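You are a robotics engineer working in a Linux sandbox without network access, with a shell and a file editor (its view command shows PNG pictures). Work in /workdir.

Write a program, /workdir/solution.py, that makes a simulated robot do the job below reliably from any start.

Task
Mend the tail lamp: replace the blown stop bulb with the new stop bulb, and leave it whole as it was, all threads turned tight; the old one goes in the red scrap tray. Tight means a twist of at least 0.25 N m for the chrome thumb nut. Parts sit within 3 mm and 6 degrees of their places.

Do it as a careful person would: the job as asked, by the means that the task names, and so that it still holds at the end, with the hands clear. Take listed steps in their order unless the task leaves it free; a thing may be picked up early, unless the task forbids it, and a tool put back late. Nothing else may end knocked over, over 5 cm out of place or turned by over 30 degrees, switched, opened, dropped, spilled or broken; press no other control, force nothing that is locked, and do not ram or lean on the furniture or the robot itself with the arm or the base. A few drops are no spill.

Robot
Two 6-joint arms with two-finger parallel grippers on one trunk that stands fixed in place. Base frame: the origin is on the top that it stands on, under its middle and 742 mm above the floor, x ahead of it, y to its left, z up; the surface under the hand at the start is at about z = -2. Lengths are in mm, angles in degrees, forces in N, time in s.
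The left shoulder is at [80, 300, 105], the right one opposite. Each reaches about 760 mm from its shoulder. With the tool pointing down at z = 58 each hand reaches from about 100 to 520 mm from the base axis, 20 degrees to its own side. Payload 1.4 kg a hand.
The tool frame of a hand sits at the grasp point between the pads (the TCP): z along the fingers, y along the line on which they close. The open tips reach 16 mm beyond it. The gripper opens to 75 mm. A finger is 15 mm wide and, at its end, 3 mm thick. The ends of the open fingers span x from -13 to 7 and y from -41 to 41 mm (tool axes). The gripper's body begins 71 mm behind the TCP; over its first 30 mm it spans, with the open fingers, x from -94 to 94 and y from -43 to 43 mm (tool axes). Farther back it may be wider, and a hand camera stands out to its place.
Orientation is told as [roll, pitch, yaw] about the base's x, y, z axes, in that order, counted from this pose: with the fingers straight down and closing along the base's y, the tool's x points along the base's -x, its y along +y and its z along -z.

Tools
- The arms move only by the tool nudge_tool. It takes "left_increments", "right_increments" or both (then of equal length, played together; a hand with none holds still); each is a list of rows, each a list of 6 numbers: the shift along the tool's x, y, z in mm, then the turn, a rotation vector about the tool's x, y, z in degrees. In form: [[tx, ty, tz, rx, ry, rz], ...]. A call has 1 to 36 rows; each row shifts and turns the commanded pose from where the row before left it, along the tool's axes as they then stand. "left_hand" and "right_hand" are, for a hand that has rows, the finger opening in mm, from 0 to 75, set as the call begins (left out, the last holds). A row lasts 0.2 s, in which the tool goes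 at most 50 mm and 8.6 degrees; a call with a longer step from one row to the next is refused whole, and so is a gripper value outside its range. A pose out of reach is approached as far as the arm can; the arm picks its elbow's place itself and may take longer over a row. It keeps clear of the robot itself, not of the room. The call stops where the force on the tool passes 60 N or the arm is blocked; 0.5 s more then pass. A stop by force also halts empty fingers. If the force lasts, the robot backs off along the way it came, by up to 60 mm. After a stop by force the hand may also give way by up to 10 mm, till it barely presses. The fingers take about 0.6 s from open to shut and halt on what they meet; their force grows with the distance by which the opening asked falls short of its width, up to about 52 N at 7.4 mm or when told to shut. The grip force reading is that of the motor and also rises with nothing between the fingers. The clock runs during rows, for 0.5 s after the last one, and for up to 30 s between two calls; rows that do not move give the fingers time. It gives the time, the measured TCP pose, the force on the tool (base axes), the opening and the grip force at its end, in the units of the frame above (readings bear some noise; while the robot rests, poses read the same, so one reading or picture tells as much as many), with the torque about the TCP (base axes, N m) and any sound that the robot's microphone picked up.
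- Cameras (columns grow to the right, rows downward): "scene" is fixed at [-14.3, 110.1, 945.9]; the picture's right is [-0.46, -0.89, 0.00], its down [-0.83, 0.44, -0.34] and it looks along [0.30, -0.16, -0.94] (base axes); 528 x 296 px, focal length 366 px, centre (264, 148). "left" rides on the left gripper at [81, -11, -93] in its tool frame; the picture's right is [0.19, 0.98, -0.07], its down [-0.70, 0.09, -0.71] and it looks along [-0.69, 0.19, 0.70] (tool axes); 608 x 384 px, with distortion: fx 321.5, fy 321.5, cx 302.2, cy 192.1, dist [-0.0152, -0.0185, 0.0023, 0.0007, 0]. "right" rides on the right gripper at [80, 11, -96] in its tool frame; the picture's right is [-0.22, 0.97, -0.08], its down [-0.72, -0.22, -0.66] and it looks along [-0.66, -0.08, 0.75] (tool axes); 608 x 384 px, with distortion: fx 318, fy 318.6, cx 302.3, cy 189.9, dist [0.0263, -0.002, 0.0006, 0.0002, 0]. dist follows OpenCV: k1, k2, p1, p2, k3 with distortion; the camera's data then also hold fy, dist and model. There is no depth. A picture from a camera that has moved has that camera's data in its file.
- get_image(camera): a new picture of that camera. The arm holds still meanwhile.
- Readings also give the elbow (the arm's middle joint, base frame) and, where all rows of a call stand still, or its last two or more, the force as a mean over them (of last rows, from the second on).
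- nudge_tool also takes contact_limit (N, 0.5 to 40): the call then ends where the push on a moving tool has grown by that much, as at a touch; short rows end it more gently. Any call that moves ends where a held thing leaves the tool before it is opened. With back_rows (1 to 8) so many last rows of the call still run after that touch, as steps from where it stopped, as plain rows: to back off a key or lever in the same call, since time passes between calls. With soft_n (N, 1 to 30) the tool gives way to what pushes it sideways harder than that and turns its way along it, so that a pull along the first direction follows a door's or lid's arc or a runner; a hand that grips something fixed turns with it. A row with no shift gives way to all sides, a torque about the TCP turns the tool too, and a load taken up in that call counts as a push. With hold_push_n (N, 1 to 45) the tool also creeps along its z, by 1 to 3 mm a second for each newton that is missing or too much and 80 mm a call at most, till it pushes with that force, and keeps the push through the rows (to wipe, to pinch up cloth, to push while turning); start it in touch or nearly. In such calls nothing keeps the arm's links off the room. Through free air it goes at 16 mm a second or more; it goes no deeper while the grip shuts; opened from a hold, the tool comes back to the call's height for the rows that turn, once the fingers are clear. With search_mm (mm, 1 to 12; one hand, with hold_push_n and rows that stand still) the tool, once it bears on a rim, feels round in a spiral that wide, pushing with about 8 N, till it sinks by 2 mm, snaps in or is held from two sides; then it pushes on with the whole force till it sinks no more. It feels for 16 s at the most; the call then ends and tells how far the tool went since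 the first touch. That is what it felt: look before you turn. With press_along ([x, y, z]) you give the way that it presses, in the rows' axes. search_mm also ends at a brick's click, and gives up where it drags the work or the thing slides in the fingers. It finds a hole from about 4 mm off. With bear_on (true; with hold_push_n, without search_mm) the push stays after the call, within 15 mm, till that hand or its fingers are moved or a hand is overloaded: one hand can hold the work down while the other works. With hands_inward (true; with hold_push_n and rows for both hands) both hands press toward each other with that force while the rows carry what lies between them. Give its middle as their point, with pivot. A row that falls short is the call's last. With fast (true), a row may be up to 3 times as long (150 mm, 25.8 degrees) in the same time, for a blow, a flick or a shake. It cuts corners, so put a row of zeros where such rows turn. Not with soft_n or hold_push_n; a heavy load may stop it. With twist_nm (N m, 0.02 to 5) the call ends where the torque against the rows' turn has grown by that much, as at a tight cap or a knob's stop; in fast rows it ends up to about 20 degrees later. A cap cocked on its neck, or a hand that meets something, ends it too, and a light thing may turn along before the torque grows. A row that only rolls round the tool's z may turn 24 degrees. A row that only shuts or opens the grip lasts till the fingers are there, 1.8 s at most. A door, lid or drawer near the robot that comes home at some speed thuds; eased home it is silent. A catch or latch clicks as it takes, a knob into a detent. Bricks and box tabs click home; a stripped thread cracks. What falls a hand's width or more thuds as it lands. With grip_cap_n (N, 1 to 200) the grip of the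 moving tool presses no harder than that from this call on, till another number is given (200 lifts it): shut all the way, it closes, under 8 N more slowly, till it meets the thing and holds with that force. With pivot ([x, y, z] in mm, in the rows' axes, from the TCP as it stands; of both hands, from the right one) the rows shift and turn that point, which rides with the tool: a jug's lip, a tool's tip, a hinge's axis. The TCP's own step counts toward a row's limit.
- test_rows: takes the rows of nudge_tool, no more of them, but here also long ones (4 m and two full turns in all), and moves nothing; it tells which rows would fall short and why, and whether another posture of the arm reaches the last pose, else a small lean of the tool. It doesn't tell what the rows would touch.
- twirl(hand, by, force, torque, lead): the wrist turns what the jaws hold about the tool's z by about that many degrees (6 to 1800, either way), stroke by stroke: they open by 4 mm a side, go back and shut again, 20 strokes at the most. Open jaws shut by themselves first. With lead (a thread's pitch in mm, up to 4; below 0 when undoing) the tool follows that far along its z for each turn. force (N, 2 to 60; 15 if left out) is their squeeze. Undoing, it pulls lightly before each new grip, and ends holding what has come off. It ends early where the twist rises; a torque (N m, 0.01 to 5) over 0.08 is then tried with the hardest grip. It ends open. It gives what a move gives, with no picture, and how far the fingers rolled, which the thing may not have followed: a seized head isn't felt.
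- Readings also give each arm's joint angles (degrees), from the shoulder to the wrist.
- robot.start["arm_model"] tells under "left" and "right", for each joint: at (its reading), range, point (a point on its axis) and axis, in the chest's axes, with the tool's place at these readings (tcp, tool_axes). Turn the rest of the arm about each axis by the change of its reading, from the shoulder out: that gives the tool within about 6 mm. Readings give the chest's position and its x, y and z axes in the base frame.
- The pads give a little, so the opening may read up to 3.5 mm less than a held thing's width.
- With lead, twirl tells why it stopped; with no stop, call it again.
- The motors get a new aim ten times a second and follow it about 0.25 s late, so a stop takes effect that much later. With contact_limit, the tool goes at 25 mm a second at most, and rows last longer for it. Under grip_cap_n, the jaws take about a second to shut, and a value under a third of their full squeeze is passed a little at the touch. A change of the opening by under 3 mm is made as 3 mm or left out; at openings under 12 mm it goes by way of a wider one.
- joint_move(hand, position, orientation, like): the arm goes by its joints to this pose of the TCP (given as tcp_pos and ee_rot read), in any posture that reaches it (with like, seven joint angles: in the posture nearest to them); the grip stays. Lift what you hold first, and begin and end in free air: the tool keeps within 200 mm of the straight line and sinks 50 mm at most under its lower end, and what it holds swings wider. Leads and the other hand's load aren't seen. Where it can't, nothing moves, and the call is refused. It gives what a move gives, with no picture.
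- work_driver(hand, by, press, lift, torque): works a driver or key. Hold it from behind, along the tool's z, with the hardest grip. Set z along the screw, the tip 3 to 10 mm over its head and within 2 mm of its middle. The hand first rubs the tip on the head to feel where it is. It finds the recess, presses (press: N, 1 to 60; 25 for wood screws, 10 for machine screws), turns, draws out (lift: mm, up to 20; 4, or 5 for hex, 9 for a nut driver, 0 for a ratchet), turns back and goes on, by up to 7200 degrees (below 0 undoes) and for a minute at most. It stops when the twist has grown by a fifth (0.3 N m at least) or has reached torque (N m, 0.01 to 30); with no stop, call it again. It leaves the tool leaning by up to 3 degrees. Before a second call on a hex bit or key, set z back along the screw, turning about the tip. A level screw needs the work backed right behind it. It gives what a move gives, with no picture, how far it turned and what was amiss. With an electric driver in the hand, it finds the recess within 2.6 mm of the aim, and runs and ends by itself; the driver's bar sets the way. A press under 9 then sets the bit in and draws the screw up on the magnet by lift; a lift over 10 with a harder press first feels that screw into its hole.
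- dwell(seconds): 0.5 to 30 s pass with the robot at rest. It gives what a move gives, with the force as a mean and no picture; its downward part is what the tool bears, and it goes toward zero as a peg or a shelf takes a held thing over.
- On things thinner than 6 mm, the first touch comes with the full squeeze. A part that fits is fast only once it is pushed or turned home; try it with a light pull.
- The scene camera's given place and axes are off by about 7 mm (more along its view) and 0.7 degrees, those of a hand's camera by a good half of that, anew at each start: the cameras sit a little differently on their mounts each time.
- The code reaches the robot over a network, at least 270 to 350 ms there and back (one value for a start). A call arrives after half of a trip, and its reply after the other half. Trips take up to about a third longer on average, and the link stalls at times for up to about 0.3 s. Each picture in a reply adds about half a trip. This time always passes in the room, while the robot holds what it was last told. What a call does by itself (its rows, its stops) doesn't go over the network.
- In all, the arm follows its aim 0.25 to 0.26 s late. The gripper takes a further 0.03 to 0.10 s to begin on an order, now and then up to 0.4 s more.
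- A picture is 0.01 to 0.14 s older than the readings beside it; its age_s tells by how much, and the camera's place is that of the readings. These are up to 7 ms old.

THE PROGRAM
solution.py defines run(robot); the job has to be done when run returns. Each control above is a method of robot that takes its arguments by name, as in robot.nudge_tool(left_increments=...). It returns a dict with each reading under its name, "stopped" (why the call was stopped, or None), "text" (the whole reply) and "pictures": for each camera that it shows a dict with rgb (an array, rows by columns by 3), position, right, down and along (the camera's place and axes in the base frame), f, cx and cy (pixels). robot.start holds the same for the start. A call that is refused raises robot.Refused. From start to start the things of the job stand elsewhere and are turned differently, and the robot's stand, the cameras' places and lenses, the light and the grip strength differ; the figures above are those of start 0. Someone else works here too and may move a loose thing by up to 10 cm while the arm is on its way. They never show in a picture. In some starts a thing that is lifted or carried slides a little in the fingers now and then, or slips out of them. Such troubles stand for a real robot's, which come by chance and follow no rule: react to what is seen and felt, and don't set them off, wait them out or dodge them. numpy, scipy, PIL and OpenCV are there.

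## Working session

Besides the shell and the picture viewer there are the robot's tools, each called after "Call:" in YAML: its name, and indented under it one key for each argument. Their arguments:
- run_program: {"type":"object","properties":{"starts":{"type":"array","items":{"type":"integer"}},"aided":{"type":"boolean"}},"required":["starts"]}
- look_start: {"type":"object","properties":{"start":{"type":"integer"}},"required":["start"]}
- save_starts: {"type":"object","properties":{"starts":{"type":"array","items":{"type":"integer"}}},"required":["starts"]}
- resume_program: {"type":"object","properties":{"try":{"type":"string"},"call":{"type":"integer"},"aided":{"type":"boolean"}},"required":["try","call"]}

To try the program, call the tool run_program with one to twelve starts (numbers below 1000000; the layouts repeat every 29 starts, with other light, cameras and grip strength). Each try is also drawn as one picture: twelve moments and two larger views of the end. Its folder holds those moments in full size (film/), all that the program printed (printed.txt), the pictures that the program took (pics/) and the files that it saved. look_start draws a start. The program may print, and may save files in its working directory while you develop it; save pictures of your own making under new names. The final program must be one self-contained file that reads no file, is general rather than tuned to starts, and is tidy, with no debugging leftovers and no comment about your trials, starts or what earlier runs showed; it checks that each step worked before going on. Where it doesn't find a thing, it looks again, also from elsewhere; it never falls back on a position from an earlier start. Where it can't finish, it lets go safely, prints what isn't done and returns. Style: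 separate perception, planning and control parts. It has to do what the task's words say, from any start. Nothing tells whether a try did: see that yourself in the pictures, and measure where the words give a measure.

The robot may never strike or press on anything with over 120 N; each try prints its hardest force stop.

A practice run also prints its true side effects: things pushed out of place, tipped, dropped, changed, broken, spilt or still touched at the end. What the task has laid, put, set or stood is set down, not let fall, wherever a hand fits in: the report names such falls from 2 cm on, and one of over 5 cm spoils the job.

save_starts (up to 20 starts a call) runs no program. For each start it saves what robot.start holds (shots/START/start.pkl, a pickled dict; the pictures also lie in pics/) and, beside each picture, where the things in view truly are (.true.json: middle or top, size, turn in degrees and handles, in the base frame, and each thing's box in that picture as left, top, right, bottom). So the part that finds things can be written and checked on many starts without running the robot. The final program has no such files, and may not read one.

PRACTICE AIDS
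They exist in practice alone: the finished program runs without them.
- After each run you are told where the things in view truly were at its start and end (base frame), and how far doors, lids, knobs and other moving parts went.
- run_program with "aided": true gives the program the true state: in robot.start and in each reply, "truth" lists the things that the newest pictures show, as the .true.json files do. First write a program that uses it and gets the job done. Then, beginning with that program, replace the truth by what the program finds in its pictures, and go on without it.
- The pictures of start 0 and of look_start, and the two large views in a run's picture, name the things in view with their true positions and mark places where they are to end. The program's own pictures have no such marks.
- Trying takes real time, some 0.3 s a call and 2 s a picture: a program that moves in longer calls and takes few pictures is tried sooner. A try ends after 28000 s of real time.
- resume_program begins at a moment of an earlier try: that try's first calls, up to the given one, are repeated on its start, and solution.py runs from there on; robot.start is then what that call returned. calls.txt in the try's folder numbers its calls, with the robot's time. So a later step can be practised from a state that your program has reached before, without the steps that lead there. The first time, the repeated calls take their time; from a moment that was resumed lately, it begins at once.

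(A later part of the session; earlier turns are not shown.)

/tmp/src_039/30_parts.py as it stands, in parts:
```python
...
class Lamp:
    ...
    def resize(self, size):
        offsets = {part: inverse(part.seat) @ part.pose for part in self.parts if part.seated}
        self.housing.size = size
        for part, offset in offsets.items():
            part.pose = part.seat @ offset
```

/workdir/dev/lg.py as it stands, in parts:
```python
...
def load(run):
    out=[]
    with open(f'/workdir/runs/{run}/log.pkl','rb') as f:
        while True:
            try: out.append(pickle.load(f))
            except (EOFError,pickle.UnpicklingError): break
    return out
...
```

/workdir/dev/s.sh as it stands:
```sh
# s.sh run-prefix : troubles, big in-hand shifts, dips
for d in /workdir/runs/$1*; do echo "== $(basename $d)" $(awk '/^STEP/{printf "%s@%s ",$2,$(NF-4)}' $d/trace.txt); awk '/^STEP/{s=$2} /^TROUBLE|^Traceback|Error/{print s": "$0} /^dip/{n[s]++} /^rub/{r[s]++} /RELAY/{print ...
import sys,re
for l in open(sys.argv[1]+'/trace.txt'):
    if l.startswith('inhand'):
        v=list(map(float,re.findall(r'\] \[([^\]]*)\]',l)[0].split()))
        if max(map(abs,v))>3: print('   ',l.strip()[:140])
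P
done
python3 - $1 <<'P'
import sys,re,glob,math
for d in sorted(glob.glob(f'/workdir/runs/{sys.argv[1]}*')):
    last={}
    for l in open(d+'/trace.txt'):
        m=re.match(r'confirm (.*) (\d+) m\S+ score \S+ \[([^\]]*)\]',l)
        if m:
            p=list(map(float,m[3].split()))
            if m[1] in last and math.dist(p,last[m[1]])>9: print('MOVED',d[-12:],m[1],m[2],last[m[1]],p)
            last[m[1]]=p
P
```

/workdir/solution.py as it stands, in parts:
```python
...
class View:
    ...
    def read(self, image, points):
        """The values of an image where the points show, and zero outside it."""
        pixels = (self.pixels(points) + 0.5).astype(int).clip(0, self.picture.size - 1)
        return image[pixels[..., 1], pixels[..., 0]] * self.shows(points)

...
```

Call:
run_program:
  starts: [242,236,244,246,248,250,252,254]
  aided: true

```text
start 242: the program ran to its end; ended at 1564 s after 553 calls; force stops 0; side effects: none; picture: runs/039_start242/film.png
truly, at the start (base frame, mm): amber tail lens middle [295.0, -44.0, 59.0], turned -104.0 degrees; red tail lens middle [277.0, -118.0, 59.0], turned -104.0 degrees; chrome lamp surround middle [286.0, -81.0, 49.0], turned -104.0 degrees; new stop bulb middle [340.0, -70.0, 4.0], turned -92.0 degrees; chrome thumb nut middle [312.0, 26.0, 61.0], turned 109.0 degrees; chrome thumb nut middle [260.0, -188.0, 61.0], turned -170.0 degrees; red scrap tray inside top [407.0, 213.0, -2.0], turned -109.0 degrees; red scrap tray middle [407.0, 213.0, 6.0], turned -109.0 degrees; tail lamp leaflet middle [572.0, -127.0, 130.0], turned -98.0 degrees; spares block middle [182.0, -416.0, 5.0], turned -123.0 degrees; insulating tape roll middle [473.0, -627.0, 4.0], turned -144.0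 degrees; bearing grease tub middle [716.0, 451.0, 35.0], turned -76.0 degrees
truly, at the end (base frame, mm): amber tail lens middle [295.0, -44.0, 59.0], turned -104.0 degrees; red tail lens middle [277.0, -117.0, 59.0], turned -104.0 degrees; chrome lamp surround middle [286.0, -80.0, 49.0], turned -104.0 degrees; chrome thumb nut middle [312.0, 26.0, 60.0], turned 103.0 degrees; chrome thumb nut middle [260.0, -188.0, 60.0], turned -122.0 degrees; blown stop bulb middle [408.0, 213.0, 8.0], turned -21.0 degrees; red scrap tray inside top [407.0, 213.0, -2.0], turned -109.0 degrees; spares block middle [182.0, -416.0, 5.0], turned -123.0 degrees; red scrap tray middle [407.0, 213.0, 6.0], turned -109.0 degrees; insulating tape roll middle [473.0, -627.0, 4.0], turned -144.0 degrees

start 236: the program ran to its end; ended at 1836 s after 656 calls; force stops 0; side effects: none; picture: runs/039_start236/film.png
truly, at the start (base frame, mm): amber tail lens middle [242.0, 6.0, 64.0], turned -86.0 degrees; red tail lens middle [247.0, -72.0, 64.0], turned -86.0 degrees; chrome lamp surround middle [245.0, -33.0, 53.0], turned -86.0 degrees; new stop bulb middle [357.0, 7.0, 7.0], turned 91.0 degrees; chrome thumb nut middle [237.0, 80.0, 66.0], turned -154.0 degrees; chrome thumb nut middle [252.0, -147.0, 64.0], turned -86.0 degrees; red scrap tray inside top [251.0, 179.0, 0.0], turned -109.0 degrees; red scrap tray middle [251.0, 179.0, 9.0], turned -109.0 degrees; spares block middle [223.0, -373.0, 8.0], turned -118.0 degrees; tail lamp leaflet middle [497.0, -83.0, 122.0], turned -90.0 degrees; insulating tape roll middle [595.0, -515.0, 6.0], turned -85.0 degrees; bearing grease tub middle [553.0, 624.0, 37.0], turned -78.0 degrees; primer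 aerosol middle [578.0, -627.0, 88.0], turned -94.0 degrees
truly, at the end (base frame, mm): amber tail lens middle [242.0, 6.0, 64.0], turned -86.0 degrees; red tail lens middle [247.0, -73.0, 64.0], turned -86.0 degrees; chrome lamp surround middle [245.0, -34.0, 53.0], turned -86.0 degrees; chrome thumb nut middle [237.0, 80.0, 64.0], turned 46.0 degrees; chrome thumb nut middle [252.0, -147.0, 64.0], turned -109.0 degrees; blown stop bulb middle [253.0, 171.0, 10.0], turned -21.0 degrees; spares block middle [223.0, -373.0, 8.0], turned -118.0 degrees; red scrap tray middle [252.0, 180.0, 9.0], turned -109.0 degrees

start 244: the program ran to its end; ended at 1699 s after 613 calls; force stops 0; side effects: none; picture: runs/039_start244/film.png
truly, at the start (base frame, mm): amber tail lens middle [273.0, -50.0, 61.0], turned -80.0 degrees; red tail lens middle [286.0, -124.0, 61.0], turned -80.0 degrees; chrome lamp surround middle [279.0, -87.0, 50.0], turned -80.0 degrees; new stop bulb middle [365.0, -222.0, 6.0], turned 8.0 degrees; chrome thumb nut middle [261.0, 20.0, 61.0], turned -80.0 degrees; chrome thumb nut middle [298.0, -194.0, 61.0], turned -80.0 degrees; red scrap tray inside top [242.0, 202.0, 0.0], turned -93.0 degrees; spares block middle [359.0, -376.0, 7.0], turned -78.0 degrees; red scrap tray middle [242.0, 202.0, 8.0], turned -93.0 degrees; bearing grease tub middle [472.0, 543.0, 41.0], turned -15.0 degrees; tail lamp leaflet middle [536.0, -32.0, 126.0], turned -76.0 degrees; insulating tape roll middle [716.0, -559.0, 6.0], turned -110.0 degrees
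truly, at the end (base frame, mm): amber tail lens middle [273.0, -50.0, 61.0], turned -80.0 degrees; red tail lens middle [286.0, -124.0, 61.0], turned -80.0 degrees; chrome lamp surround middle [279.0, -87.0, 50.0], turned -80.0 degrees; chrome thumb nut middle [261.0, 20.0, 61.0], turned 58.0 degrees; chrome thumb nut middle [298.0, -194.0, 61.0], turned 9.0 degrees; blown stop bulb middle [239.0, 196.0, 10.0], turned 23.0 degrees; red scrap tray inside top [242.0, 203.0, 0.0], turned -93.0 degrees; spares block middle [359.0, -376.0, 7.0], turned -78.0 degrees; red scrap tray middle [242.0, 203.0, 8.0], turned -93.0 degrees; bearing grease tub middle [472.0, 543.0, 41.0], turned -15.0 degrees

start 246: the program ran to its end; ended at 1737 s after 606 calls; force stops 0; side effects: none; picture: runs/039_start246/film.png
truly, at the start (base frame, mm): amber tail lens middle [281.0, 10.0, 63.0], turned -89.0 degrees; red tail lens middle [282.0, -74.0, 63.0], turned -89.0 degrees; chrome lamp surround middle [282.0, -32.0, 51.0], turned -89.0 degrees; new stop bulb middle [414.0, -176.0, 1.0], turned -82.0 degrees; chrome thumb nut middle [279.0, 90.0, 65.0], turned -37.0 degrees; chrome thumb nut middle [284.0, -154.0, 64.0], turned -89.0 degrees; red scrap tray inside top [304.0, 145.0, -5.0], turned -157.0 degrees; spares block middle [283.0, -366.0, 3.0], turned -32.0 degrees; red scrap tray middle [304.0, 145.0, 4.0], turned -157.0 degrees; tail lamp leaflet middle [600.0, -163.0, 115.0], turned -89.0 degrees; bearing grease tub middle [592.0, 607.0, 32.0], turned -78.0 degrees; primer aerosol middle [656.0, -653.0, 95.0], turned -92.0 degrees
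truly, at the end (base frame, mm): amber tail lens middle [281.0, 10.0, 63.0], turned -89.0 degrees; red tail lens middle [282.0, -75.0, 63.0], turned -89.0 degrees; chrome lamp surround middle [281.0, -32.0, 51.0], turned -89.0 degrees; chrome thumb nut middle [279.0, 90.0, 64.0], turned -59.0 degrees; chrome thumb nut middle [284.0, -154.0, 64.0], turned -103.0 degrees; blown stop bulb middle [295.0, 146.0, 6.0], turned -76.0 degrees; red scrap tray inside top [304.0, 145.0, -5.0], turned -157.0 degrees; spares block middle [283.0, -366.0, 3.0], turned -32.0 degrees; red scrap tray middle [304.0, 145.0, 4.0], turned -157.0 degrees

start 248: the program ran to its end; ended at 1745 s after 634 calls; force stops 0; side effects: none; picture: runs/039_start248/film.png
truly, at the start (base frame, mm): amber tail lens middle [273.0, 37.0, 67.0], turned -83.0 degrees; red tail lens middle [283.0, -49.0, 67.0], turned -83.0 degrees; chrome lamp surround middle [278.0, -6.0, 54.0], turned -83.0 degrees; new stop bulb middle [208.0, -311.0, 3.0], turned -134.0 degrees; chrome thumb nut middle [263.0, 119.0, 69.0], turned 111.0 degrees; chrome thumb nut middle [292.0, -131.0, 69.0], turned -15.0 degrees; red scrap tray inside top [246.0, 179.0, -4.0], turned -72.0 degrees; spares block middle [378.0, -305.0, 5.0], turned -116.0 degrees; red scrap tray middle [246.0, 179.0, 5.0], turned -72.0 degrees; tail lamp leaflet middle [480.0, -14.0, 133.0], turned -86.0 degrees; bearing grease tub middle [526.0, 614.0, 36.0], turned -87.0 degrees; insulating tape roll middle [707.0, -449.0, 1.0], turned -74.0 degrees; primer aerosol middle [650.0, -556.0, 89.0], turned -83.0 degrees
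truly, at the end (base frame, mm): amber tail lens middle [273.0, 37.0, 67.0], turned -83.0 degrees; red tail lens middle [283.0, -49.0, 67.0], turned -83.0 degrees; chrome lamp surround middle [278.0, -5.0, 54.0], turned -83.0 degrees; chrome thumb nut middle [263.0, 119.0, 67.0], turned -8.0 degrees; chrome thumb nut middle [292.0, -131.0, 67.0], turned -150.0 degrees; blown stop bulb middle [238.0, 174.0, 8.0], turned -59.0 degrees; red scrap tray inside top [246.0, 179.0, -4.0], turned -72.0 degrees; spares block middle [378.0, -305.0, 5.0], turned -116.0 degrees; red scrap tray middle [246.0, 179.0, 5.0], turned -72.0 degrees

start 250: the program ran to its end; ended at 1727 s after 596 calls; force stops 0; side effects: none; picture: runs/039_start250/film.png
truly, at the start (base frame, mm): amber tail lens middle [262.0, 98.0, 57.0], turned -95.0 degrees; red tail lens middle [256.0, 23.0, 57.0], turned -95.0 degrees; chrome lamp surround middle [259.0, 60.0, 46.0], turned -95.0 degrees; new stop bulb middle [320.0, -183.0, 1.0], turned 95.0 degrees; chrome thumb nut middle [269.0, 170.0, 59.0], turned -175.0 degrees; chrome thumb nut middle [249.0, -49.0, 59.0], turned 149.0 degrees; red scrap tray inside top [285.0, 251.0, -5.0], turned 138.0 degrees; red scrap tray middle [285.0, 251.0, 4.0], turned 138.0 degrees; spares block middle [239.0, -246.0, 3.0], turned -80.0 degrees; tail lamp leaflet middle [522.0, -57.0, 118.0], turned -105.0 degrees; insulating tape roll middle [540.0, -444.0, 1.0], turned -84.0 degrees; primer aerosol middle [492.0, -586.0, 86.0], turned -54.0 degrees; bearing grease tub middle [614.0, 614.0, 31.0], turned -65.0 degrees
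truly, at the end (base frame, mm): amber tail lens middle [262.0, 98.0, 57.0], turned -95.0 degrees; red tail lens middle [256.0, 22.0, 57.0], turned -95.0 degrees; chrome lamp surround middle [259.0, 61.0, 46.0], turned -95.0 degrees; chrome thumb nut middle [269.0, 170.0, 57.0], turned 171.0 degrees; chrome thumb nut middle [249.0, -49.0, 57.0], turned 126.0 degrees; blown stop bulb middle [281.0, 262.0, 6.0], turned 22.0 degrees; red scrap tray inside top [285.0, 251.0, -5.0], turned 138.0 degrees; red scrap tray middle [285.0, 251.0, 4.0], turned 138.0 degrees; primer aerosol middle [492.0, -586.0, 86.0], turned -54.0 degrees; insulating tape roll middle [540.0, -444.0, 1.0], turned -84.0 degrees

start 252: the program ran to its end; ended at 1600 s after 580 calls; force stops 0; side effects: none; picture: runs/039_start252/film.png
truly, at the start (base frame, mm): amber tail lens middle [286.0, 184.0, 67.0], turned -97.0 degrees; red tail lens middle [277.0, 106.0, 67.0], turned -97.0 degrees; chrome lamp surround middle [281.0, 145.0, 55.0], turned -97.0 degrees; new stop bulb middle [300.0, -78.0, 9.0], turned -22.0 degrees; chrome thumb nut middle [294.0, 257.0, 68.0], turned -100.0 degrees; chrome thumb nut middle [268.0, 32.0, 67.0], turned -97.0 degrees; red scrap tray inside top [281.0, 343.0, 3.0], turned 42.0 degrees; tail lamp leaflet middle [538.0, 221.0, 135.0], turned -78.0 degrees; red scrap tray middle [281.0, 343.0, 12.0], turned 42.0 degrees; insulating tape roll middle [507.0, -363.0, 9.0], turned -143.0 degrees; primer aerosol middle [527.0, -518.0, 94.0], turned -132.0 degrees; bearing grease tub middle [640.0, 656.0, 39.0], turned -27.0 degrees
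truly, at the end (base frame, mm): amber tail lens middle [286.0, 184.0, 67.0], turned -96.0 degrees; red tail lens middle [277.0, 106.0, 67.0], turned -96.0 degrees; chrome lamp surround middle [282.0, 145.0, 55.0], turned -96.0 degrees; chrome thumb nut middle [294.0, 257.0, 67.0], turned 175.0 degrees; chrome thumb nut middle [268.0, 32.0, 67.0], turned -69.0 degrees; blown stop bulb middle [280.0, 343.0, 13.0], turned 140.0 degrees; red scrap tray inside top [285.0, 345.0, 3.0], turned 42.0 degrees; red scrap tray middle [285.0, 345.0, 12.0], turned 42.0 degrees; spares block middle [246.0, -190.0, 11.0], turned -88.0 degrees; primer aerosol middle [527.0, -518.0, 94.0], turned -132.0 degrees; insulating tape roll middle [507.0, -363.0, 9.0], turned -143.0 degrees; tail lamp leaflet middle [538.0, 221.0, 135.0], turned -78.0 degrees

start 254: the program ran to its end; ended at 1547 s after 553 calls; force stops 0; side effects: none; picture: runs/039_start254/film.png
truly, at the start (base frame, mm): amber tail lens middle [253.0, -90.0, 66.0], turned -55.0 degrees; red tail lens middle [302.0, -161.0, 66.0], turned -55.0 degrees; chrome lamp surround middle [278.0, -126.0, 54.0], turned -55.0 degrees; new stop bulb middle [257.0, -415.0, 4.0], turned 161.0 degrees; chrome thumb nut middle [207.0, -23.0, 69.0], turned 118.0 degrees; chrome thumb nut middle [348.0, -228.0, 67.0], turned -55.0 degrees; red scrap tray inside top [109.0, 138.0, -4.0], turned -64.0 degrees; spares block middle [470.0, -321.0, 25.0], turned -27.0 degrees; red scrap tray middle [109.0, 138.0, 5.0], turned -64.0 degrees; tail lamp leaflet middle [512.0, -6.0, 128.0], turned -45.0 degrees; bearing grease tub middle [216.0, 589.0, 36.0], turned -63.0 degrees; insulating tape roll middle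 [785.0, -354.0, 2.0], turned 143.0 degrees
truly, at the end (base frame, mm): amber tail lens middle [253.0, -91.0, 66.0], turned -55.0 degrees; red tail lens middle [302.0, -161.0, 66.0], turned -55.0 degrees; chrome lamp surround middle [278.0, -127.0, 54.0], turned -55.0 degrees; chrome thumb nut middle [207.0, -23.0, 67.0], turned -75.0 degrees; chrome thumb nut middle [348.0, -228.0, 67.0], turned -169.0 degrees; blown stop bulb middle [108.0, 144.0, 8.0], turned 175.0 degrees; bearing grease tub middle [216.0, 589.0, 36.0], turned -63.0 degrees; red scrap tray middle [108.0, 141.0, 5.0], turned -64.0 degrees; spares block middle [470.0, -321.0, 25.0], turned -27.0 degrees
```

```bash
cd /workdir && sh dev/s.sh 039 | grep -v inhand | cut -c1-160 | head -60; cat runs/039_start*/printed.txt; grep -c "heard" runs/039_start*/trace.txt; grep -h -o "heard[^/]*" runs/039_start*/trace.txt | sort | uniq -c
```

```text
== 039_start236 0@0 1@38 2@119 3@211 4@235 5@256 6@279 7@361 8@388 9@415 10@529 11@655
6: RELAY
dips6=1/1 dips7=1/ dips8=1/ dips9=2/2 dips10=2/2 
== 039_start242 0@0 1@43 2@105 3@165 4@187 5@207 6@238 7@300 8@333 9@371 10@457 11@552
6: RELAY
8: TROUBLE 338 the surround is no longer where it was
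dips6=1/ dips7=1/ dips8=1/ dips9=1/ dips10=1/ 
== 039_start244 0@0 1@37 2@110 3@184 4@206 5@228 6@253 7@348 8@377 9@403 10@510 11@612
6: RELAY
dips6=3/3 dips7=1/1 dips8=1/ dips9=1/ dips10=1/1 
== 039_start246 0@0 1@37 2@107 3@193 4@216 5@237 6@261 7@333 8@363 9@393 10@498 11@605
6: RELAY
dips6=1/1 dips7=1/ dips8=1/1 dips9=1/ dips10=1/ 
== 039_start248 0@0 1@44 2@123 3@205 4@227 5@248 6@270 7@320 8@353 9@388 10@519 11@633
dips6=1/1 dips7=1/ dips8=1/1 dips9=2/1 dips10=1/ 
== 039_start250 0@0 1@39 2@98 3@156 4@177 5@197 6@222 7@304 8@340 9@379 10@490 11@595
6: RELAY
dips6=2/2 dips7=1/1 dips8=1/1 dips9=1/1 dips10=1/ 
== 039_start252 0@0 1@38 2@92 3@156 4@182 5@202 6@222 7@298 8@336 9@374 10@482 11@579
6: RELAY
dips6=1/1 dips7=1/ dips8=1/ dips9=2/2 dips10=2/1 
== 039_start254 0@0 1@40 2@93 3@167 4@188 5@208 6@232 7@301 8@332 9@366 10@455 11@551
6: RELAY
dips6=1/1 dips7=1/ dips8=1/1 dips9=1/ dips10=1/ 
MOVED 039_start236 new bulb 302 [351.3, -2.3, 12.0] [146.7, -172.2, 11.8]
MOVED 039_start242 new bulb 259 [341.7, -51.8, 12.0] [368.3, -191.4, 13.4]
MOVED 039_start242 surround 340 [150.6, -21.4, 0.6] [149.7, 78.7, 0.7]
MOVED 039_start244 new bulb 275 [384.9, -246.5, 12.6] [420.7, -150.8, 14.4]
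MOVED 039_start246 new bulb 286 [427.1, -170.1, 10.5] [119.0, -80.7, 12.3]
MOVED 039_start250 new bulb 244 [298.9, -168.4, 11.4] [259.3, -110.1, 13.5]
MOVED 039_start252 new bulb 242 [284.1, -90.9, 11.7] [369.5, -111.8, 10.5]
MOVED 039_start254 new bulb 250 [232.2, -390.6, 14.2] [170.3, -130.6, 14.9]
runs/039_start236/trace.txt:2
runs/039_start242/trace.txt:2
runs/039_start244/trace.txt:2
runs/039_start246/trace.txt:2
runs/039_start248/trace.txt:2
runs/039_start250/trace.txt:2
runs/039_start252/trace.txt:2
runs/039_start254/trace.txt:2
      8 heard: pop
      8 heard: snap
```

```bash
cd /workdir && cat mk.sh && sed -n 1,22p src/10_geometry.py && sh mk.sh final && wc solution.py && awk 'length>120' solution.py | wc -l && grep -n "print(\|open(\|pickle\|truth\|TODO\|debug\|start [0-9]\|run [0-9]" solution.py; python3 -m pyflakes solution.py 2>&1 | head; python3 - <<'EOF'
import ast,re,collections
s=open('/workdir/solution.py').read(); t=ast.parse(s)
names=collections.Counter(re.findall(r'[A-Za-z_]\w*',s))
for n in ast.walk(t):
    if isinstance(n,(ast.FunctionDef,ast.ClassDef)) and names[n.name]<2: print('unused',n.name)
    if isinstance(n,ast.Name) and isinstance(n.ctx,ast.Store) and names[n.id]<2: print('unused var',n.id)
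    if isinstance(n,ast.Attribute) and isinstance(n.ctx,ast.Store) and names[n.attr]<2: print('unused attr',n.attr)
EOF
```

```text
# mk.sh [stop] [resume-run:step] [extra file]   -> dev build ; mk.sh final -> clean build
cd /workdir
if [ "$1" = final ]; then cat src/*.py > solution.py; exit; fi
cat src/*.py dev/rec.py dev/hook.py > solution.py
R=None; if [ -n "$2" ]; then R="'/workdir/runs/${2%:*}/step${2#*:}.pkl'"; grep "^STEP ${2#*:} " runs/${2%:*}/trace.txt; fi
echo "STOP=${1:-99}; RESUME=$R; EXTRA=None" >> solution.py
if [ -n "$3" ]; then cat dev/$3.py >> solution.py; fi
python3 -c "import solution"
"""Mends a tail lamp: changes its blown stop bulb for the new one and puts it together again.

The arms' readings are too rough for the small parts, so all is measured against the lamp: each
picture from a hand camera is matched with the lamp's outline, which calibrates the arms as they work.
"""

import contextlib
import functools
import itertools
from collections import namedtuple

import cv2
import numpy as np
from scipy import ndimage
from scipy.spatial import ConvexHull
from scipy.spatial.transform import Rotation


# ======================================================================
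# Geometry: poses are 4 x 4 matrices, lengths in mm, angles in degrees
# ======================================================================

  2597  15111 128023 solution.py
0
2592:                print(f"Not done: {name}, and what follows it ({trouble}).")
python3.13: No module named pyflakes
unused __add__
```

Call:
run_program:
  starts: [308,310,311,313,314,315,316,318,320,321,322,335]

```text
start 308: the program ran to its end; ended at 1805 s after 626 calls; force stops 0; side effects: none; picture: runs/040_start308/film.png
truly, at the start (base frame, mm): amber tail lens middle [262.0, 98.0, 57.0], turned -95.0 degrees; red tail lens middle [256.0, 23.0, 57.0], turned -95.0 degrees; chrome lamp surround middle [259.0, 60.0, 46.0], turned -95.0 degrees; new stop bulb middle [324.0, -188.0, 1.0], turned -20.0 degrees; chrome thumb nut middle [269.0, 170.0, 59.0], turned -175.0 degrees; chrome thumb nut middle [249.0, -49.0, 59.0], turned 149.0 degrees; red scrap tray inside top [285.0, 251.0, -5.0], turned 138.0 degrees; red scrap tray middle [285.0, 251.0, 4.0], turned 138.0 degrees; spares block middle [239.0, -246.0, 3.0], turned -80.0 degrees; tail lamp leaflet middle [522.0, -57.0, 118.0], turned -105.0 degrees; insulating tape roll middle [540.0, -444.0, 1.0], turned -84.0 degrees; primer aerosol middle [492.0, -586.0, 86.0], turned -54.0 degrees; bearing grease tub middle [614.0, 614.0, 31.0], turned -65.0 degrees
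truly, at the end (base frame, mm): amber tail lens middle [263.0, 98.0, 57.0], turned -95.0 degrees; red tail lens middle [256.0, 22.0, 57.0], turned -95.0 degrees; chrome lamp surround middle [260.0, 60.0, 46.0], turned -95.0 degrees; chrome thumb nut middle [269.0, 170.0, 57.0], turned -171.0 degrees; chrome thumb nut middle [249.0, -49.0, 57.0], turned -32.0 degrees; blown stop bulb middle [282.0, 257.0, 6.0], turned 24.0 degrees; red scrap tray inside top [287.0, 249.0, -5.0], turned 138.0 degrees; spares block middle [239.0, -246.0, 3.0], turned -80.0 degrees; red scrap tray middle [287.0, 249.0, 4.0], turned 138.0 degrees; primer aerosol middle [492.0, -586.0, 86.0], turned -54.0 degrees; insulating tape roll middle [540.0, -444.0, 1.0], turned -84.0 degrees

start 310: the program ran to its end; ended at 1636 s after 550 calls; force stops 0; side effects: none; picture: runs/040_start310/film.png
truly, at the start (base frame, mm): amber tail lens middle [286.0, 184.0, 67.0], turned -97.0 degrees; red tail lens middle [277.0, 106.0, 67.0], turned -97.0 degrees; chrome lamp surround middle [281.0, 145.0, 55.0], turned -97.0 degrees; new stop bulb middle [298.0, -77.0, 9.0], turned -23.0 degrees; chrome thumb nut middle [294.0, 257.0, 68.0], turned -100.0 degrees; chrome thumb nut middle [268.0, 32.0, 67.0], turned -97.0 degrees; red scrap tray inside top [281.0, 343.0, 3.0], turned 42.0 degrees; tail lamp leaflet middle [538.0, 221.0, 135.0], turned -78.0 degrees; red scrap tray middle [281.0, 343.0, 12.0], turned 42.0 degrees; insulating tape roll middle [507.0, -363.0, 9.0], turned -143.0 degrees; spares block middle [246.0, -190.0, 11.0], turned -88.0 degrees; primer aerosol middle [527.0, -518.0, 94.0], turned -132.0 degrees; bearing grease tub middle [640.0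, 656.0, 39.0], turned -27.0 degrees
truly, at the end (base frame, mm): amber tail lens middle [286.0, 184.0, 67.0], turned -97.0 degrees; red tail lens middle [276.0, 106.0, 67.0], turned -97.0 degrees; chrome lamp surround middle [281.0, 145.0, 55.0], turned -97.0 degrees; chrome thumb nut middle [294.0, 257.0, 67.0], turned -169.0 degrees; chrome thumb nut middle [268.0, 32.0, 67.0], turned -87.0 degrees; blown stop bulb middle [274.0, 345.0, 13.0], turned 143.0 degrees; red scrap tray inside top [283.0, 345.0, 3.0], turned 42.0 degrees; red scrap tray middle [283.0, 345.0, 12.0], turned 42.0 degrees; spares block middle [246.0, -190.0, 11.0], turned -88.0 degrees; primer aerosol middle [527.0, -518.0, 94.0], turned -132.0 degrees; insulating tape roll middle [507.0, -363.0, 9.0], turned -143.0 degrees; tail lamp leaflet middle [538.0, 221.0, 135.0], turned -78.0 degrees

start 311: the program ran to its end; ended at 1672 s after 583 calls; force stops 0; side effects: none; picture: runs/040_start311/film.png
truly, at the start (base frame, mm): amber tail lens middle [328.0, 123.0, 57.0], turned -98.0 degrees; red tail lens middle [318.0, 49.0, 57.0], turned -98.0 degrees; chrome lamp surround middle [323.0, 86.0, 46.0], turned -98.0 degrees; new stop bulb middle [175.0, -154.0, 2.0], turned -7.0 degrees; chrome thumb nut middle [337.0, 193.0, 58.0], turned 143.0 degrees; chrome thumb nut middle [309.0, -21.0, 59.0], turned 167.0 degrees; red scrap tray inside top [278.0, 275.0, -4.0], turned -9.0 degrees; red scrap tray middle [278.0, 275.0, 5.0], turned -9.0 degrees; spares block middle [292.0, -228.0, 4.0], turned -56.0 degrees; insulating tape roll middle [558.0, -426.0, 3.0], turned 138.0 degrees; primer aerosol middle [611.0, -512.0, 94.0], turned -83.0 degrees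; tail lamp leaflet middle [578.0, 8.0, 123.0], turned -85.0 degrees
truly, at the end (base frame, mm): amber tail lens middle [328.0, 122.0, 57.0], turned -97.0 degrees; red tail lens middle [318.0, 49.0, 57.0], turned -97.0 degrees; chrome lamp surround middle [323.0, 86.0, 46.0], turned -98.0 degrees; chrome thumb nut middle [337.0, 193.0, 57.0], turned -116.0 degrees; chrome thumb nut middle [309.0, -21.0, 57.0], turned -171.0 degrees; blown stop bulb middle [277.0, 276.0, 7.0], turned 21.0 degrees; red scrap tray inside top [280.0, 274.0, -4.0], turned -9.0 degrees; red scrap tray middle [280.0, 274.0, 5.0], turned -9.0 degrees; spares block middle [292.0, -228.0, 4.0], turned -56.0 degrees; insulating tape roll middle [558.0, -426.0, 3.0], turned 138.0 degrees

start 313: the program ran to its end; ended at 1630 s after 603 calls; force stops 0; side effects: none; picture: runs/040_start313/film.png
truly, at the start (base frame, mm): amber tail lens middle [283.0, 23.0, 61.0], turned -83.0 degrees; red tail lens middle [292.0, -55.0, 61.0], turned -83.0 degrees; chrome lamp surround middle [287.0, -16.0, 49.0], turned -83.0 degrees; new stop bulb middle [232.0, -359.0, 3.0], turned -158.0 degrees; chrome thumb nut middle [274.0, 98.0, 62.0], turned 172.0 degrees; chrome thumb nut middle [301.0, -129.0, 62.0], turned -163.0 degrees; red scrap tray inside top [175.0, 143.0, -3.0], turned -99.0 degrees; spares block middle [371.0, -347.0, 4.0], turned -71.0 degrees; tail lamp leaflet middle [525.0, 50.0, 125.0], turned -102.0 degrees; red scrap tray middle [175.0, 143.0, 6.0], turned -99.0 degrees; insulating tape roll middle [659.0, -431.0, 2.0], turned -60.0 degrees; bearing grease tub middle [493.0, 626.0, 33.0], turned -5.0 degrees
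truly, at the end (base frame, mm): amber tail lens middle [283.0, 23.0, 61.0], turned -83.0 degrees; red tail lens middle [292.0, -55.0, 61.0], turned -83.0 degrees; chrome lamp surround middle [288.0, -17.0, 49.0], turned -83.0 degrees; chrome thumb nut middle [274.0, 98.0, 61.0], turned -56.0 degrees; chrome thumb nut middle [301.0, -129.0, 61.0], turned -70.0 degrees; blown stop bulb middle [176.0, 142.0, 8.0], turned 113.0 degrees; red scrap tray inside top [175.0, 144.0, -3.0], turned -99.0 degrees; spares block middle [371.0, -347.0, 4.0], turned -71.0 degrees; red scrap tray middle [175.0, 144.0, 6.0], turned -99.0 degrees; bearing grease tub middle [493.0, 626.0, 33.0], turned -5.0 degrees

start 314: the program ran to its end; ended at 1687 s after 604 calls; force stops 0; side effects: none; picture: runs/040_start314/film.png
truly, at the start (base frame, mm): amber tail lens middle [275.0, 16.0, 63.0], turned -97.0 degrees; red tail lens middle [265.0, -65.0, 63.0], turned -97.0 degrees; chrome lamp surround middle [270.0, -25.0, 51.0], turned -97.0 degrees; new stop bulb middle [366.0, -38.0, 3.0], turned -157.0 degrees; chrome thumb nut middle [284.0, 92.0, 64.0], turned 178.0 degrees; chrome thumb nut middle [255.0, -141.0, 63.0], turned -97.0 degrees; red scrap tray inside top [355.0, 147.0, -3.0], turned 86.0 degrees; red scrap tray middle [355.0, 147.0, 6.0], turned 86.0 degrees; spares block middle [221.0, -362.0, 23.0], turned -128.0 degrees; tail lamp leaflet middle [543.0, -29.0, 134.0], turned -101.0 degrees; insulating tape roll middle [500.0, -573.0, 2.0], turned -95.0 degrees; bearing grease tub middle [671.0, 484.0, 36.0], turned -115.0 degrees; primer aerosol middle [565.0, -662.0, 85.0], turned -79.0 degrees
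truly, at the end (base frame, mm): amber tail lens middle [275.0, 16.0, 63.0], turned -97.0 degrees; red tail lens middle [264.0, -64.0, 63.0], turned -97.0 degrees; chrome lamp surround middle [270.0, -24.0, 51.0], turned -97.0 degrees; chrome thumb nut middle [284.0, 92.0, 63.0], turned -101.0 degrees; chrome thumb nut middle [255.0, -141.0, 63.0], turned -73.0 degrees; blown stop bulb middle [356.0, 143.0, 8.0], turned 19.0 degrees; red scrap tray inside top [355.0, 148.0, -3.0], turned 86.0 degrees; spares block middle [221.0, -362.0, 23.0], turned -128.0 degrees; red scrap tray middle [355.0, 148.0, 6.0], turned 86.0 degrees; insulating tape roll middle [500.0, -573.0, 2.0], turned -95.0 degrees

start 315: the program ran to its end; ended at 1729 s after 586 calls; force stops 0; side effects: none; picture: runs/040_start315/film.png
truly, at the start (base frame, mm): amber tail lens middle [308.0, 118.0, 66.0], turned -94.0 degrees; red tail lens middle [301.0, 36.0, 66.0], turned -94.0 degrees; chrome lamp surround middle [304.0, 77.0, 54.0], turned -94.0 degrees; new stop bulb middle [423.0, 68.0, 5.0], turned 131.0 degrees; chrome thumb nut middle [314.0, 197.0, 68.0], turned 176.0 degrees; chrome thumb nut middle [295.0, -42.0, 68.0], turned 91.0 degrees; red scrap tray inside top [403.0, 248.0, -2.0], turned 67.0 degrees; red scrap tray middle [403.0, 248.0, 7.0], turned 67.0 degrees; spares block middle [291.0, -191.0, 7.0], turned -60.0 degrees; primer aerosol middle [543.0, -548.0, 91.0], turned -63.0 degrees; tail lamp leaflet middle [610.0, 63.0, 122.0], turned -94.0 degrees; bearing grease tub middle [643.0, 615.0, 37.0], turned -55.0 degrees
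truly, at the end (base frame, mm): amber tail lens middle [308.0, 118.0, 66.0], turned -94.0 degrees; red tail lens middle [301.0, 36.0, 66.0], turned -94.0 degrees; chrome lamp surround middle [304.0, 78.0, 54.0], turned -95.0 degrees; chrome thumb nut middle [314.0, 197.0, 66.0], turned 7.0 degrees; chrome thumb nut middle [295.0, -42.0, 66.0], turned -136.0 degrees; blown stop bulb middle [413.0, 251.0, 10.0], turned 43.0 degrees; red scrap tray inside top [410.0, 247.0, -2.0], turned 67.0 degrees; spares block middle [291.0, -191.0, 7.0], turned -60.0 degrees; red scrap tray middle [410.0, 247.0, 7.0], turned 67.0 degrees; primer aerosol middle [543.0, -548.0, 91.0], turned -63.0 degrees; insulating tape roll middle [557.0, -458.0, 4.0], turned -112.0 degrees

start 316: the program ran to its end; ended at 1668 s after 585 calls; force stops 0; side effects: none; picture: runs/040_start316/film.png
truly, at the start (base frame, mm): amber tail lens middle [266.0, -21.0, 65.0], turned -97.0 degrees; red tail lens middle [256.0, -102.0, 65.0], turned -97.0 degrees; chrome lamp surround middle [261.0, -61.0, 54.0], turned -97.0 degrees; new stop bulb middle [303.0, -263.0, 6.0], turned -2.0 degrees; chrome thumb nut middle [275.0, 56.0, 66.0], turned -10.0 degrees; chrome thumb nut middle [247.0, -178.0, 66.0], turned 11.0 degrees; red scrap tray inside top [316.0, 232.0, -1.0], turned -111.0 degrees; red scrap tray middle [316.0, 232.0, 9.0], turned -111.0 degrees; spares block middle [174.0, -387.0, 7.0], turned -44.0 degrees; tail lamp leaflet middle [502.0, -188.0, 137.0], turned -107.0 degrees; bearing grease tub middle [642.0, 520.0, 35.0], turned -109.0 degrees; insulating tape roll middle [500.0, -600.0, 5.0], turned -94.0 degrees
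truly, at the end (base frame, mm): amber tail lens middle [266.0, -21.0, 65.0], turned -97.0 degrees; red tail lens middle [256.0, -101.0, 65.0], turned -97.0 degrees; chrome lamp surround middle [261.0, -61.0, 53.0], turned -97.0 degrees; chrome thumb nut middle [275.0, 56.0, 66.0], turned -85.0 degrees; chrome thumb nut middle [247.0, -178.0, 66.0], turned -156.0 degrees; blown stop bulb middle [321.0, 242.0, 10.0], turned -21.0 degrees; red scrap tray inside top [316.0, 232.0, -1.0], turned -111.0 degrees; spares block middle [174.0, -387.0, 7.0], turned -44.0 degrees; red scrap tray middle [316.0, 232.0, 9.0], turned -111.0 degrees; insulating tape roll middle [500.0, -600.0, 5.0], turned -94.0 degrees; tail lamp leaflet middle [502.0, -189.0, 137.0], turned -107.0 degrees

start 318: the program ran to its end; ended at 1752 s after 627 calls; force stops 0; side effects: none; picture: runs/040_start318/film.png
truly, at the start (base frame, mm): amber tail lens middle [294.0, 100.0, 65.0], turned -134.0 degrees; red tail lens middle [238.0, 43.0, 65.0], turned -134.0 degrees; chrome lamp surround middle [266.0, 72.0, 54.0], turned -134.0 degrees; new stop bulb middle [87.0, 0.0, 7.0], turned 172.0 degrees; chrome thumb nut middle [347.0, 154.0, 66.0], turned 90.0 degrees; chrome thumb nut middle [186.0, -11.0, 66.0], turned 36.0 degrees; red scrap tray inside top [501.0, 284.0, 0.0], turned -144.0 degrees; red scrap tray middle [501.0, 284.0, 9.0], turned -144.0 degrees; tail lamp leaflet middle [412.0, -113.0, 125.0], turned -116.0 degrees; insulating tape roll middle [196.0, -504.0, 7.0], turned -111.0 degrees; spares block middle [98.0, -141.0, 27.0], turned 83.0 degrees
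truly, at the end (base frame, mm): amber tail lens middle [294.0, 100.0, 65.0], turned -134.0 degrees; red tail lens middle [239.0, 43.0, 65.0], turned -135.0 degrees; chrome lamp surround middle [267.0, 72.0, 54.0], turned -134.0 degrees; chrome thumb nut middle [347.0, 154.0, 66.0], turned 161.0 degrees; chrome thumb nut middle [186.0, -11.0, 66.0], turned -128.0 degrees; blown stop bulb middle [502.0, 285.0, 11.0], turned 76.0 degrees; red scrap tray inside top [505.0, 284.0, 0.0], turned -144.0 degrees; insulating tape roll middle [196.0, -504.0, 7.0], turned -111.0 degrees; primer aerosol middle [102.0, -633.0, 96.0], turned -147.0 degrees; spares block middle [98.0, -141.0, 27.0], turned 83.0 degrees; tail lamp leaflet middle [412.0, -118.0, 125.0], turned -115.0 degrees; red scrap tray middle [505.0, 284.0, 9.0], turned -144.0 degrees

start 320: the program ran to its end; ended at 1738 s after 588 calls; force stops 0; side effects: none; picture: runs/040_start320/film.png
truly, at the start (base frame, mm): amber tail lens middle [207.0, 160.0, 67.0], turned -97.0 degrees; red tail lens middle [197.0, 80.0, 67.0], turned -97.0 degrees; chrome lamp surround middle [202.0, 120.0, 56.0], turned -97.0 degrees; new stop bulb middle [139.0, 144.0, 8.0], turned 124.0 degrees; chrome thumb nut middle [217.0, 236.0, 68.0], turned 50.0 degrees; chrome thumb nut middle [187.0, 4.0, 68.0], turned -97.0 degrees; red scrap tray inside top [247.0, 306.0, 2.0], turned 127.0 degrees; red scrap tray middle [247.0, 306.0, 11.0], turned 127.0 degrees; insulating tape roll middle [455.0, -453.0, 6.0], turned -87.0 degrees; primer aerosol middle [437.0, -555.0, 98.0], turned -100.0 degrees; tail lamp leaflet middle [466.0, 80.0, 129.0], turned -88.0 degrees; bearing grease tub middle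 [612.0, 607.0, 37.0], turned -17.0 degrees
truly, at the end (base frame, mm): amber tail lens middle [207.0, 160.0, 67.0], turned -97.0 degrees; red tail lens middle [197.0, 80.0, 67.0], turned -97.0 degrees; chrome lamp surround middle [202.0, 120.0, 55.0], turned -97.0 degrees; chrome thumb nut middle [217.0, 236.0, 68.0], turned -150.0 degrees; chrome thumb nut middle [187.0, 4.0, 68.0], turned 0.0 degrees; blown stop bulb middle [247.0, 303.0, 13.0], turned -33.0 degrees; red scrap tray inside top [248.0, 305.0, 2.0], turned 127.0 degrees; red scrap tray middle [248.0, 305.0, 11.0], turned 127.0 degrees; primer aerosol middle [437.0, -555.0, 98.0], turned -100.0 degrees; insulating tape roll middle [455.0, -453.0, 6.0], turned -87.0 degrees

start 321: the program ran to its end; ended at 1816 s after 653 calls; force stops 0; side effects: none; picture: runs/040_start321/film.png
truly, at the start (base frame, mm): amber tail lens middle [248.0, 218.0, 61.0], turned -91.0 degrees; red tail lens middle [247.0, 141.0, 61.0], turned -91.0 degrees; chrome lamp surround middle [247.0, 180.0, 50.0], turned -91.0 degrees; new stop bulb middle [335.0, 161.0, 4.0], turned -82.0 degrees; chrome thumb nut middle [249.0, 292.0, 61.0], turned -91.0 degrees; chrome thumb nut middle [246.0, 67.0, 62.0], turned -48.0 degrees; red scrap tray inside top [293.0, 488.0, -2.0], turned -104.0 degrees; tail lamp leaflet middle [512.0, 213.0, 125.0], turned -96.0 degrees; insulating tape roll middle [567.0, -338.0, 4.0], turned -104.0 degrees; red scrap tray middle [293.0, 488.0, 6.0], turned -104.0 degrees; primer aerosol middle [608.0, -448.0, 92.0], turned -87.0 degrees; spares block middle [253.0, -92.0, 6.0], turned -127.0 degrees
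truly, at the end (base frame, mm): amber tail lens middle [248.0, 218.0, 61.0], turned -91.0 degrees; red tail lens middle [247.0, 141.0, 61.0], turned -91.0 degrees; chrome lamp surround middle [247.0, 181.0, 50.0], turned -91.0 degrees; chrome thumb nut middle [249.0, 292.0, 61.0], turned 135.0 degrees; chrome thumb nut middle [246.0, 67.0, 61.0], turned -101.0 degrees; blown stop bulb middle [288.0, 488.0, 8.0], turned 159.0 degrees; red scrap tray inside top [293.0, 488.0, -2.0], turned -104.0 degrees; red scrap tray middle [293.0, 488.0, 6.0], turned -104.0 degrees; tail lamp leaflet middle [512.0, 213.0, 125.0], turned -96.0 degrees

start 322: the program ran to its end; ended at 1857 s after 759 calls; force stops 0; side effects: none; picture: runs/040_start322/film.png
truly, at the start (base frame, mm): amber tail lens middle [187.0, 231.0, 66.0], turned -77.0 degrees; red tail lens middle [205.0, 150.0, 66.0], turned -77.0 degrees; chrome lamp surround middle [196.0, 191.0, 54.0], turned -77.0 degrees; new stop bulb middle [365.0, -103.0, 5.0], turned 81.0 degrees; chrome thumb nut middle [169.0, 308.0, 68.0], turned -177.0 degrees; chrome thumb nut middle [223.0, 74.0, 67.0], turned 126.0 degrees; red scrap tray inside top [148.0, 510.0, -2.0], turned -63.0 degrees; tail lamp leaflet middle [493.0, 232.0, 125.0], turned -72.0 degrees; primer aerosol middle [619.0, -351.0, 95.0], turned -42.0 degrees; insulating tape roll middle [613.0, -240.0, 3.0], turned -56.0 degrees; spares block middle [263.0, -55.0, 25.0], turned -40.0 degrees; red scrap tray middle [148.0, 510.0, 7.0], turned -63.0 degrees
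truly, at the end (base frame, mm): amber tail lens middle [187.0, 231.0, 66.0], turned -77.0 degrees; red tail lens middle [205.0, 151.0, 66.0], turned -77.0 degrees; chrome lamp surround middle [196.0, 190.0, 54.0], turned -77.0 degrees; chrome thumb nut middle [169.0, 308.0, 66.0], turned 102.0 degrees; chrome thumb nut middle [223.0, 74.0, 66.0], turned -28.0 degrees; blown stop bulb middle [151.0, 508.0, 9.0], turned 60.0 degrees; red scrap tray inside top [147.0, 514.0, -2.0], turned -63.0 degrees; red scrap tray middle [147.0, 514.0, 7.0], turned -63.0 degrees; tail lamp leaflet middle [493.0, 232.0, 125.0], turned -72.0 degrees; spares block middle [263.0, -55.0, 25.0], turned -40.0 degrees

start 335: the program ran to its end; ended at 1842 s after 641 calls; force stops 0; side effects: none; picture: runs/040_start335/film.png
truly, at the start (base frame, mm): amber tail lens middle [273.0, 37.0, 67.0], turned -83.0 degrees; red tail lens middle [283.0, -49.0, 67.0], turned -83.0 degrees; chrome lamp surround middle [278.0, -6.0, 54.0], turned -83.0 degrees; new stop bulb middle [208.0, -312.0, 3.0], turned -134.0 degrees; chrome thumb nut middle [263.0, 119.0, 69.0], turned 111.0 degrees; chrome thumb nut middle [292.0, -131.0, 69.0], turned -15.0 degrees; red scrap tray inside top [246.0, 179.0, -4.0], turned -72.0 degrees; spares block middle [378.0, -305.0, 5.0], turned -116.0 degrees; red scrap tray middle [246.0, 179.0, 5.0], turned -72.0 degrees; tail lamp leaflet middle [479.0, -14.0, 133.0], turned -86.0 degrees; bearing grease tub middle [526.0, 614.0, 36.0], turned -87.0 degrees; insulating tape roll middle [707.0, -449.0, 1.0], turned -74.0 degrees; primer aerosol middle [650.0, -556.0, 89.0], turned -83.0 degrees
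truly, at the end (base frame, mm): amber tail lens middle [273.0, 37.0, 67.0], turned -83.0 degrees; red tail lens middle [283.0, -49.0, 67.0], turned -84.0 degrees; chrome lamp surround middle [278.0, -5.0, 54.0], turned -83.0 degrees; chrome thumb nut middle [263.0, 119.0, 67.0], turned 17.0 degrees; chrome thumb nut middle [292.0, -131.0, 67.0], turned -148.0 degrees; blown stop bulb middle [247.0, 182.0, 8.0], turned -54.0 degrees; red scrap tray inside top [246.0, 179.0, -4.0], turned -72.0 degrees; spares block middle [378.0, -305.0, 5.0], turned -116.0 degrees; red scrap tray middle [246.0, 179.0, 5.0], turned -72.0 degrees; bearing grease tub middle [526.0, 614.0, 36.0], turned -87.0 degrees
```

```bash
cd /workdir; cp solution.py /tmp/final_040.py; wc -c runs/040_start*/printed.txt; head -c 600 runs/040_start322/printed.txt; ls runs/040_start322; cat runs/040_start322/pics/$(ls runs/040_start322/pics | grep json | sed -n 40p) | tr -d ' \n' | cut -c1-500; echo; ls runs/040_start322/pics | wc -l; awk '{print $4}' runs/040_start322/calls.txt | sort | uniq -c; grep -n get_image runs/040_start322/calls.txt | awk -F: '{printf "%s ",$1}'
```

```text
0 runs/040_start308/printed.txt
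0 runs/040_start310/printed.txt
0 runs/040_start311/printed.txt
0 runs/040_start313/printed.txt
0 runs/040_start314/printed.txt
0 runs/040_start315/printed.txt
0 runs/040_start316/printed.txt
0 runs/040_start318/printed.txt
0 runs/040_start320/printed.txt
0 runs/040_start321/printed.txt
0 runs/040_start322/printed.txt
0 runs/040_start335/printed.txt
0 total
calls.txt
film
film.png
pics
printed.txt
solution.py
{"position":[343.3,-79.1,165.1],"right":[0.8089,0.5875,-0.0229],"down":[0.5652,-0.7663,0.3058],"along":[0.1621,-0.2603,-0.9519],"f":289.3,"cx":322.2,"cy":195.8,"fy":288.6,"dist":[0.0318,-0.0192,-0.0002,-0.0008,0],"model":"radial","age_s":0.025}

156
     75 get_image
    684 nudge_tool
4 6 8 10 12 14 16 18 19 21 23 25 29 33 36 164 168 173 176 235 238 243 246 257 260 268 271 280 283 292 295 303 306 308 314 317 320 327 331 335 345 350 362 364 366 374 377 382 393 396 398 405 408 414 423 426 429 443 445 448 451 461 463 469 477 479 550 553 555 566 569 575 587 590 758 
```

View /workdir/runs/040_start322/film.png

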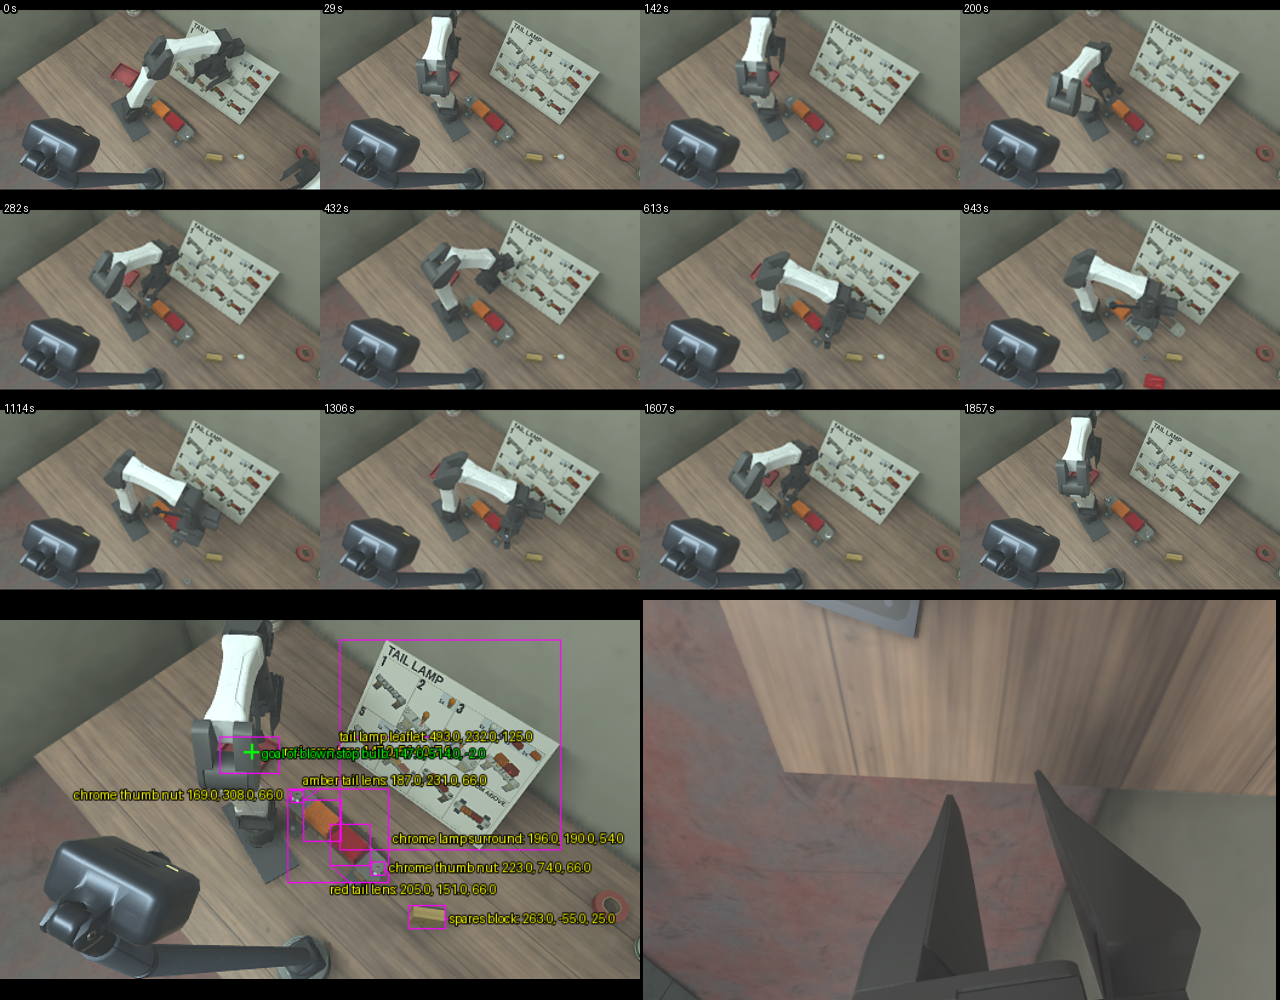

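```bash
cd /workdir && cat > dev/f2.py <<'EOF'
import glob,json,numpy as np,cv2,sys
S={308:(256,23,57),310:(277,106,67),311:(318,49,57),313:(292,-55,61),314:(265,-65,63),315:(301,36,66),316:(256,-102,65),318:(238,43,65),320:(197,80,67),321:(247,141,61),322:(205,150,66),335:(283,-49,67)}
out=[]
for s,c in S.items():
    for f in sorted(glob.glob(f'/workdir/runs/040_start{s}/pics/*.json'))[::-1][14:]:
        d=json.load(open(f)); p=np.array([d['right'],d['down'],d['along']])@(np.array(c)-d['position'])
        if not 60<p[2]<220: continue
        u=p[:2]/p[2]*d['f']+[d['cx'],d['cy']]
        if abs(u[0]-304)>150 or abs(u[1]-192)>130: continue
        im=cv2.imread(f[:-4]+'png'); h=cv2.cvtColor(im,cv2.COLOR_BGR2HSV)[int(u[1])-30:int(u[1])+50,int(u[0])-30:int(u[0])+30]
        if ((h[...,1]>150)&((h[...,0]<7)|(h[...,0]>170))).mean()<.02: break
    im=cv2.resize(im[20:340,104:504],(320,256)); cv2.putText(im,f'{s} {f.split("/")[-1][:-5]}',(3,14),0,.5,(0,255,255)); out.append(im)
cv2.imwrite('/workdir/dev/m.png',np.vstack([np.hstack(out[i:i+4]) for i in range(0,12,4)]))
EOF
python3 dev/f2.py; for r in runs/040_start*; do echo $r $(grep -c get_image $r/calls.txt); done
```

```text
runs/040_start308 87
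runs/040_start310 80
runs/040_start311 80
runs/040_start313 81
runs/040_start314 80
runs/040_start315 75
runs/040_start316 83
runs/040_start318 85
runs/040_start320 78
runs/040_start321 78
runs/040_start322 75
runs/040_start335 95
```

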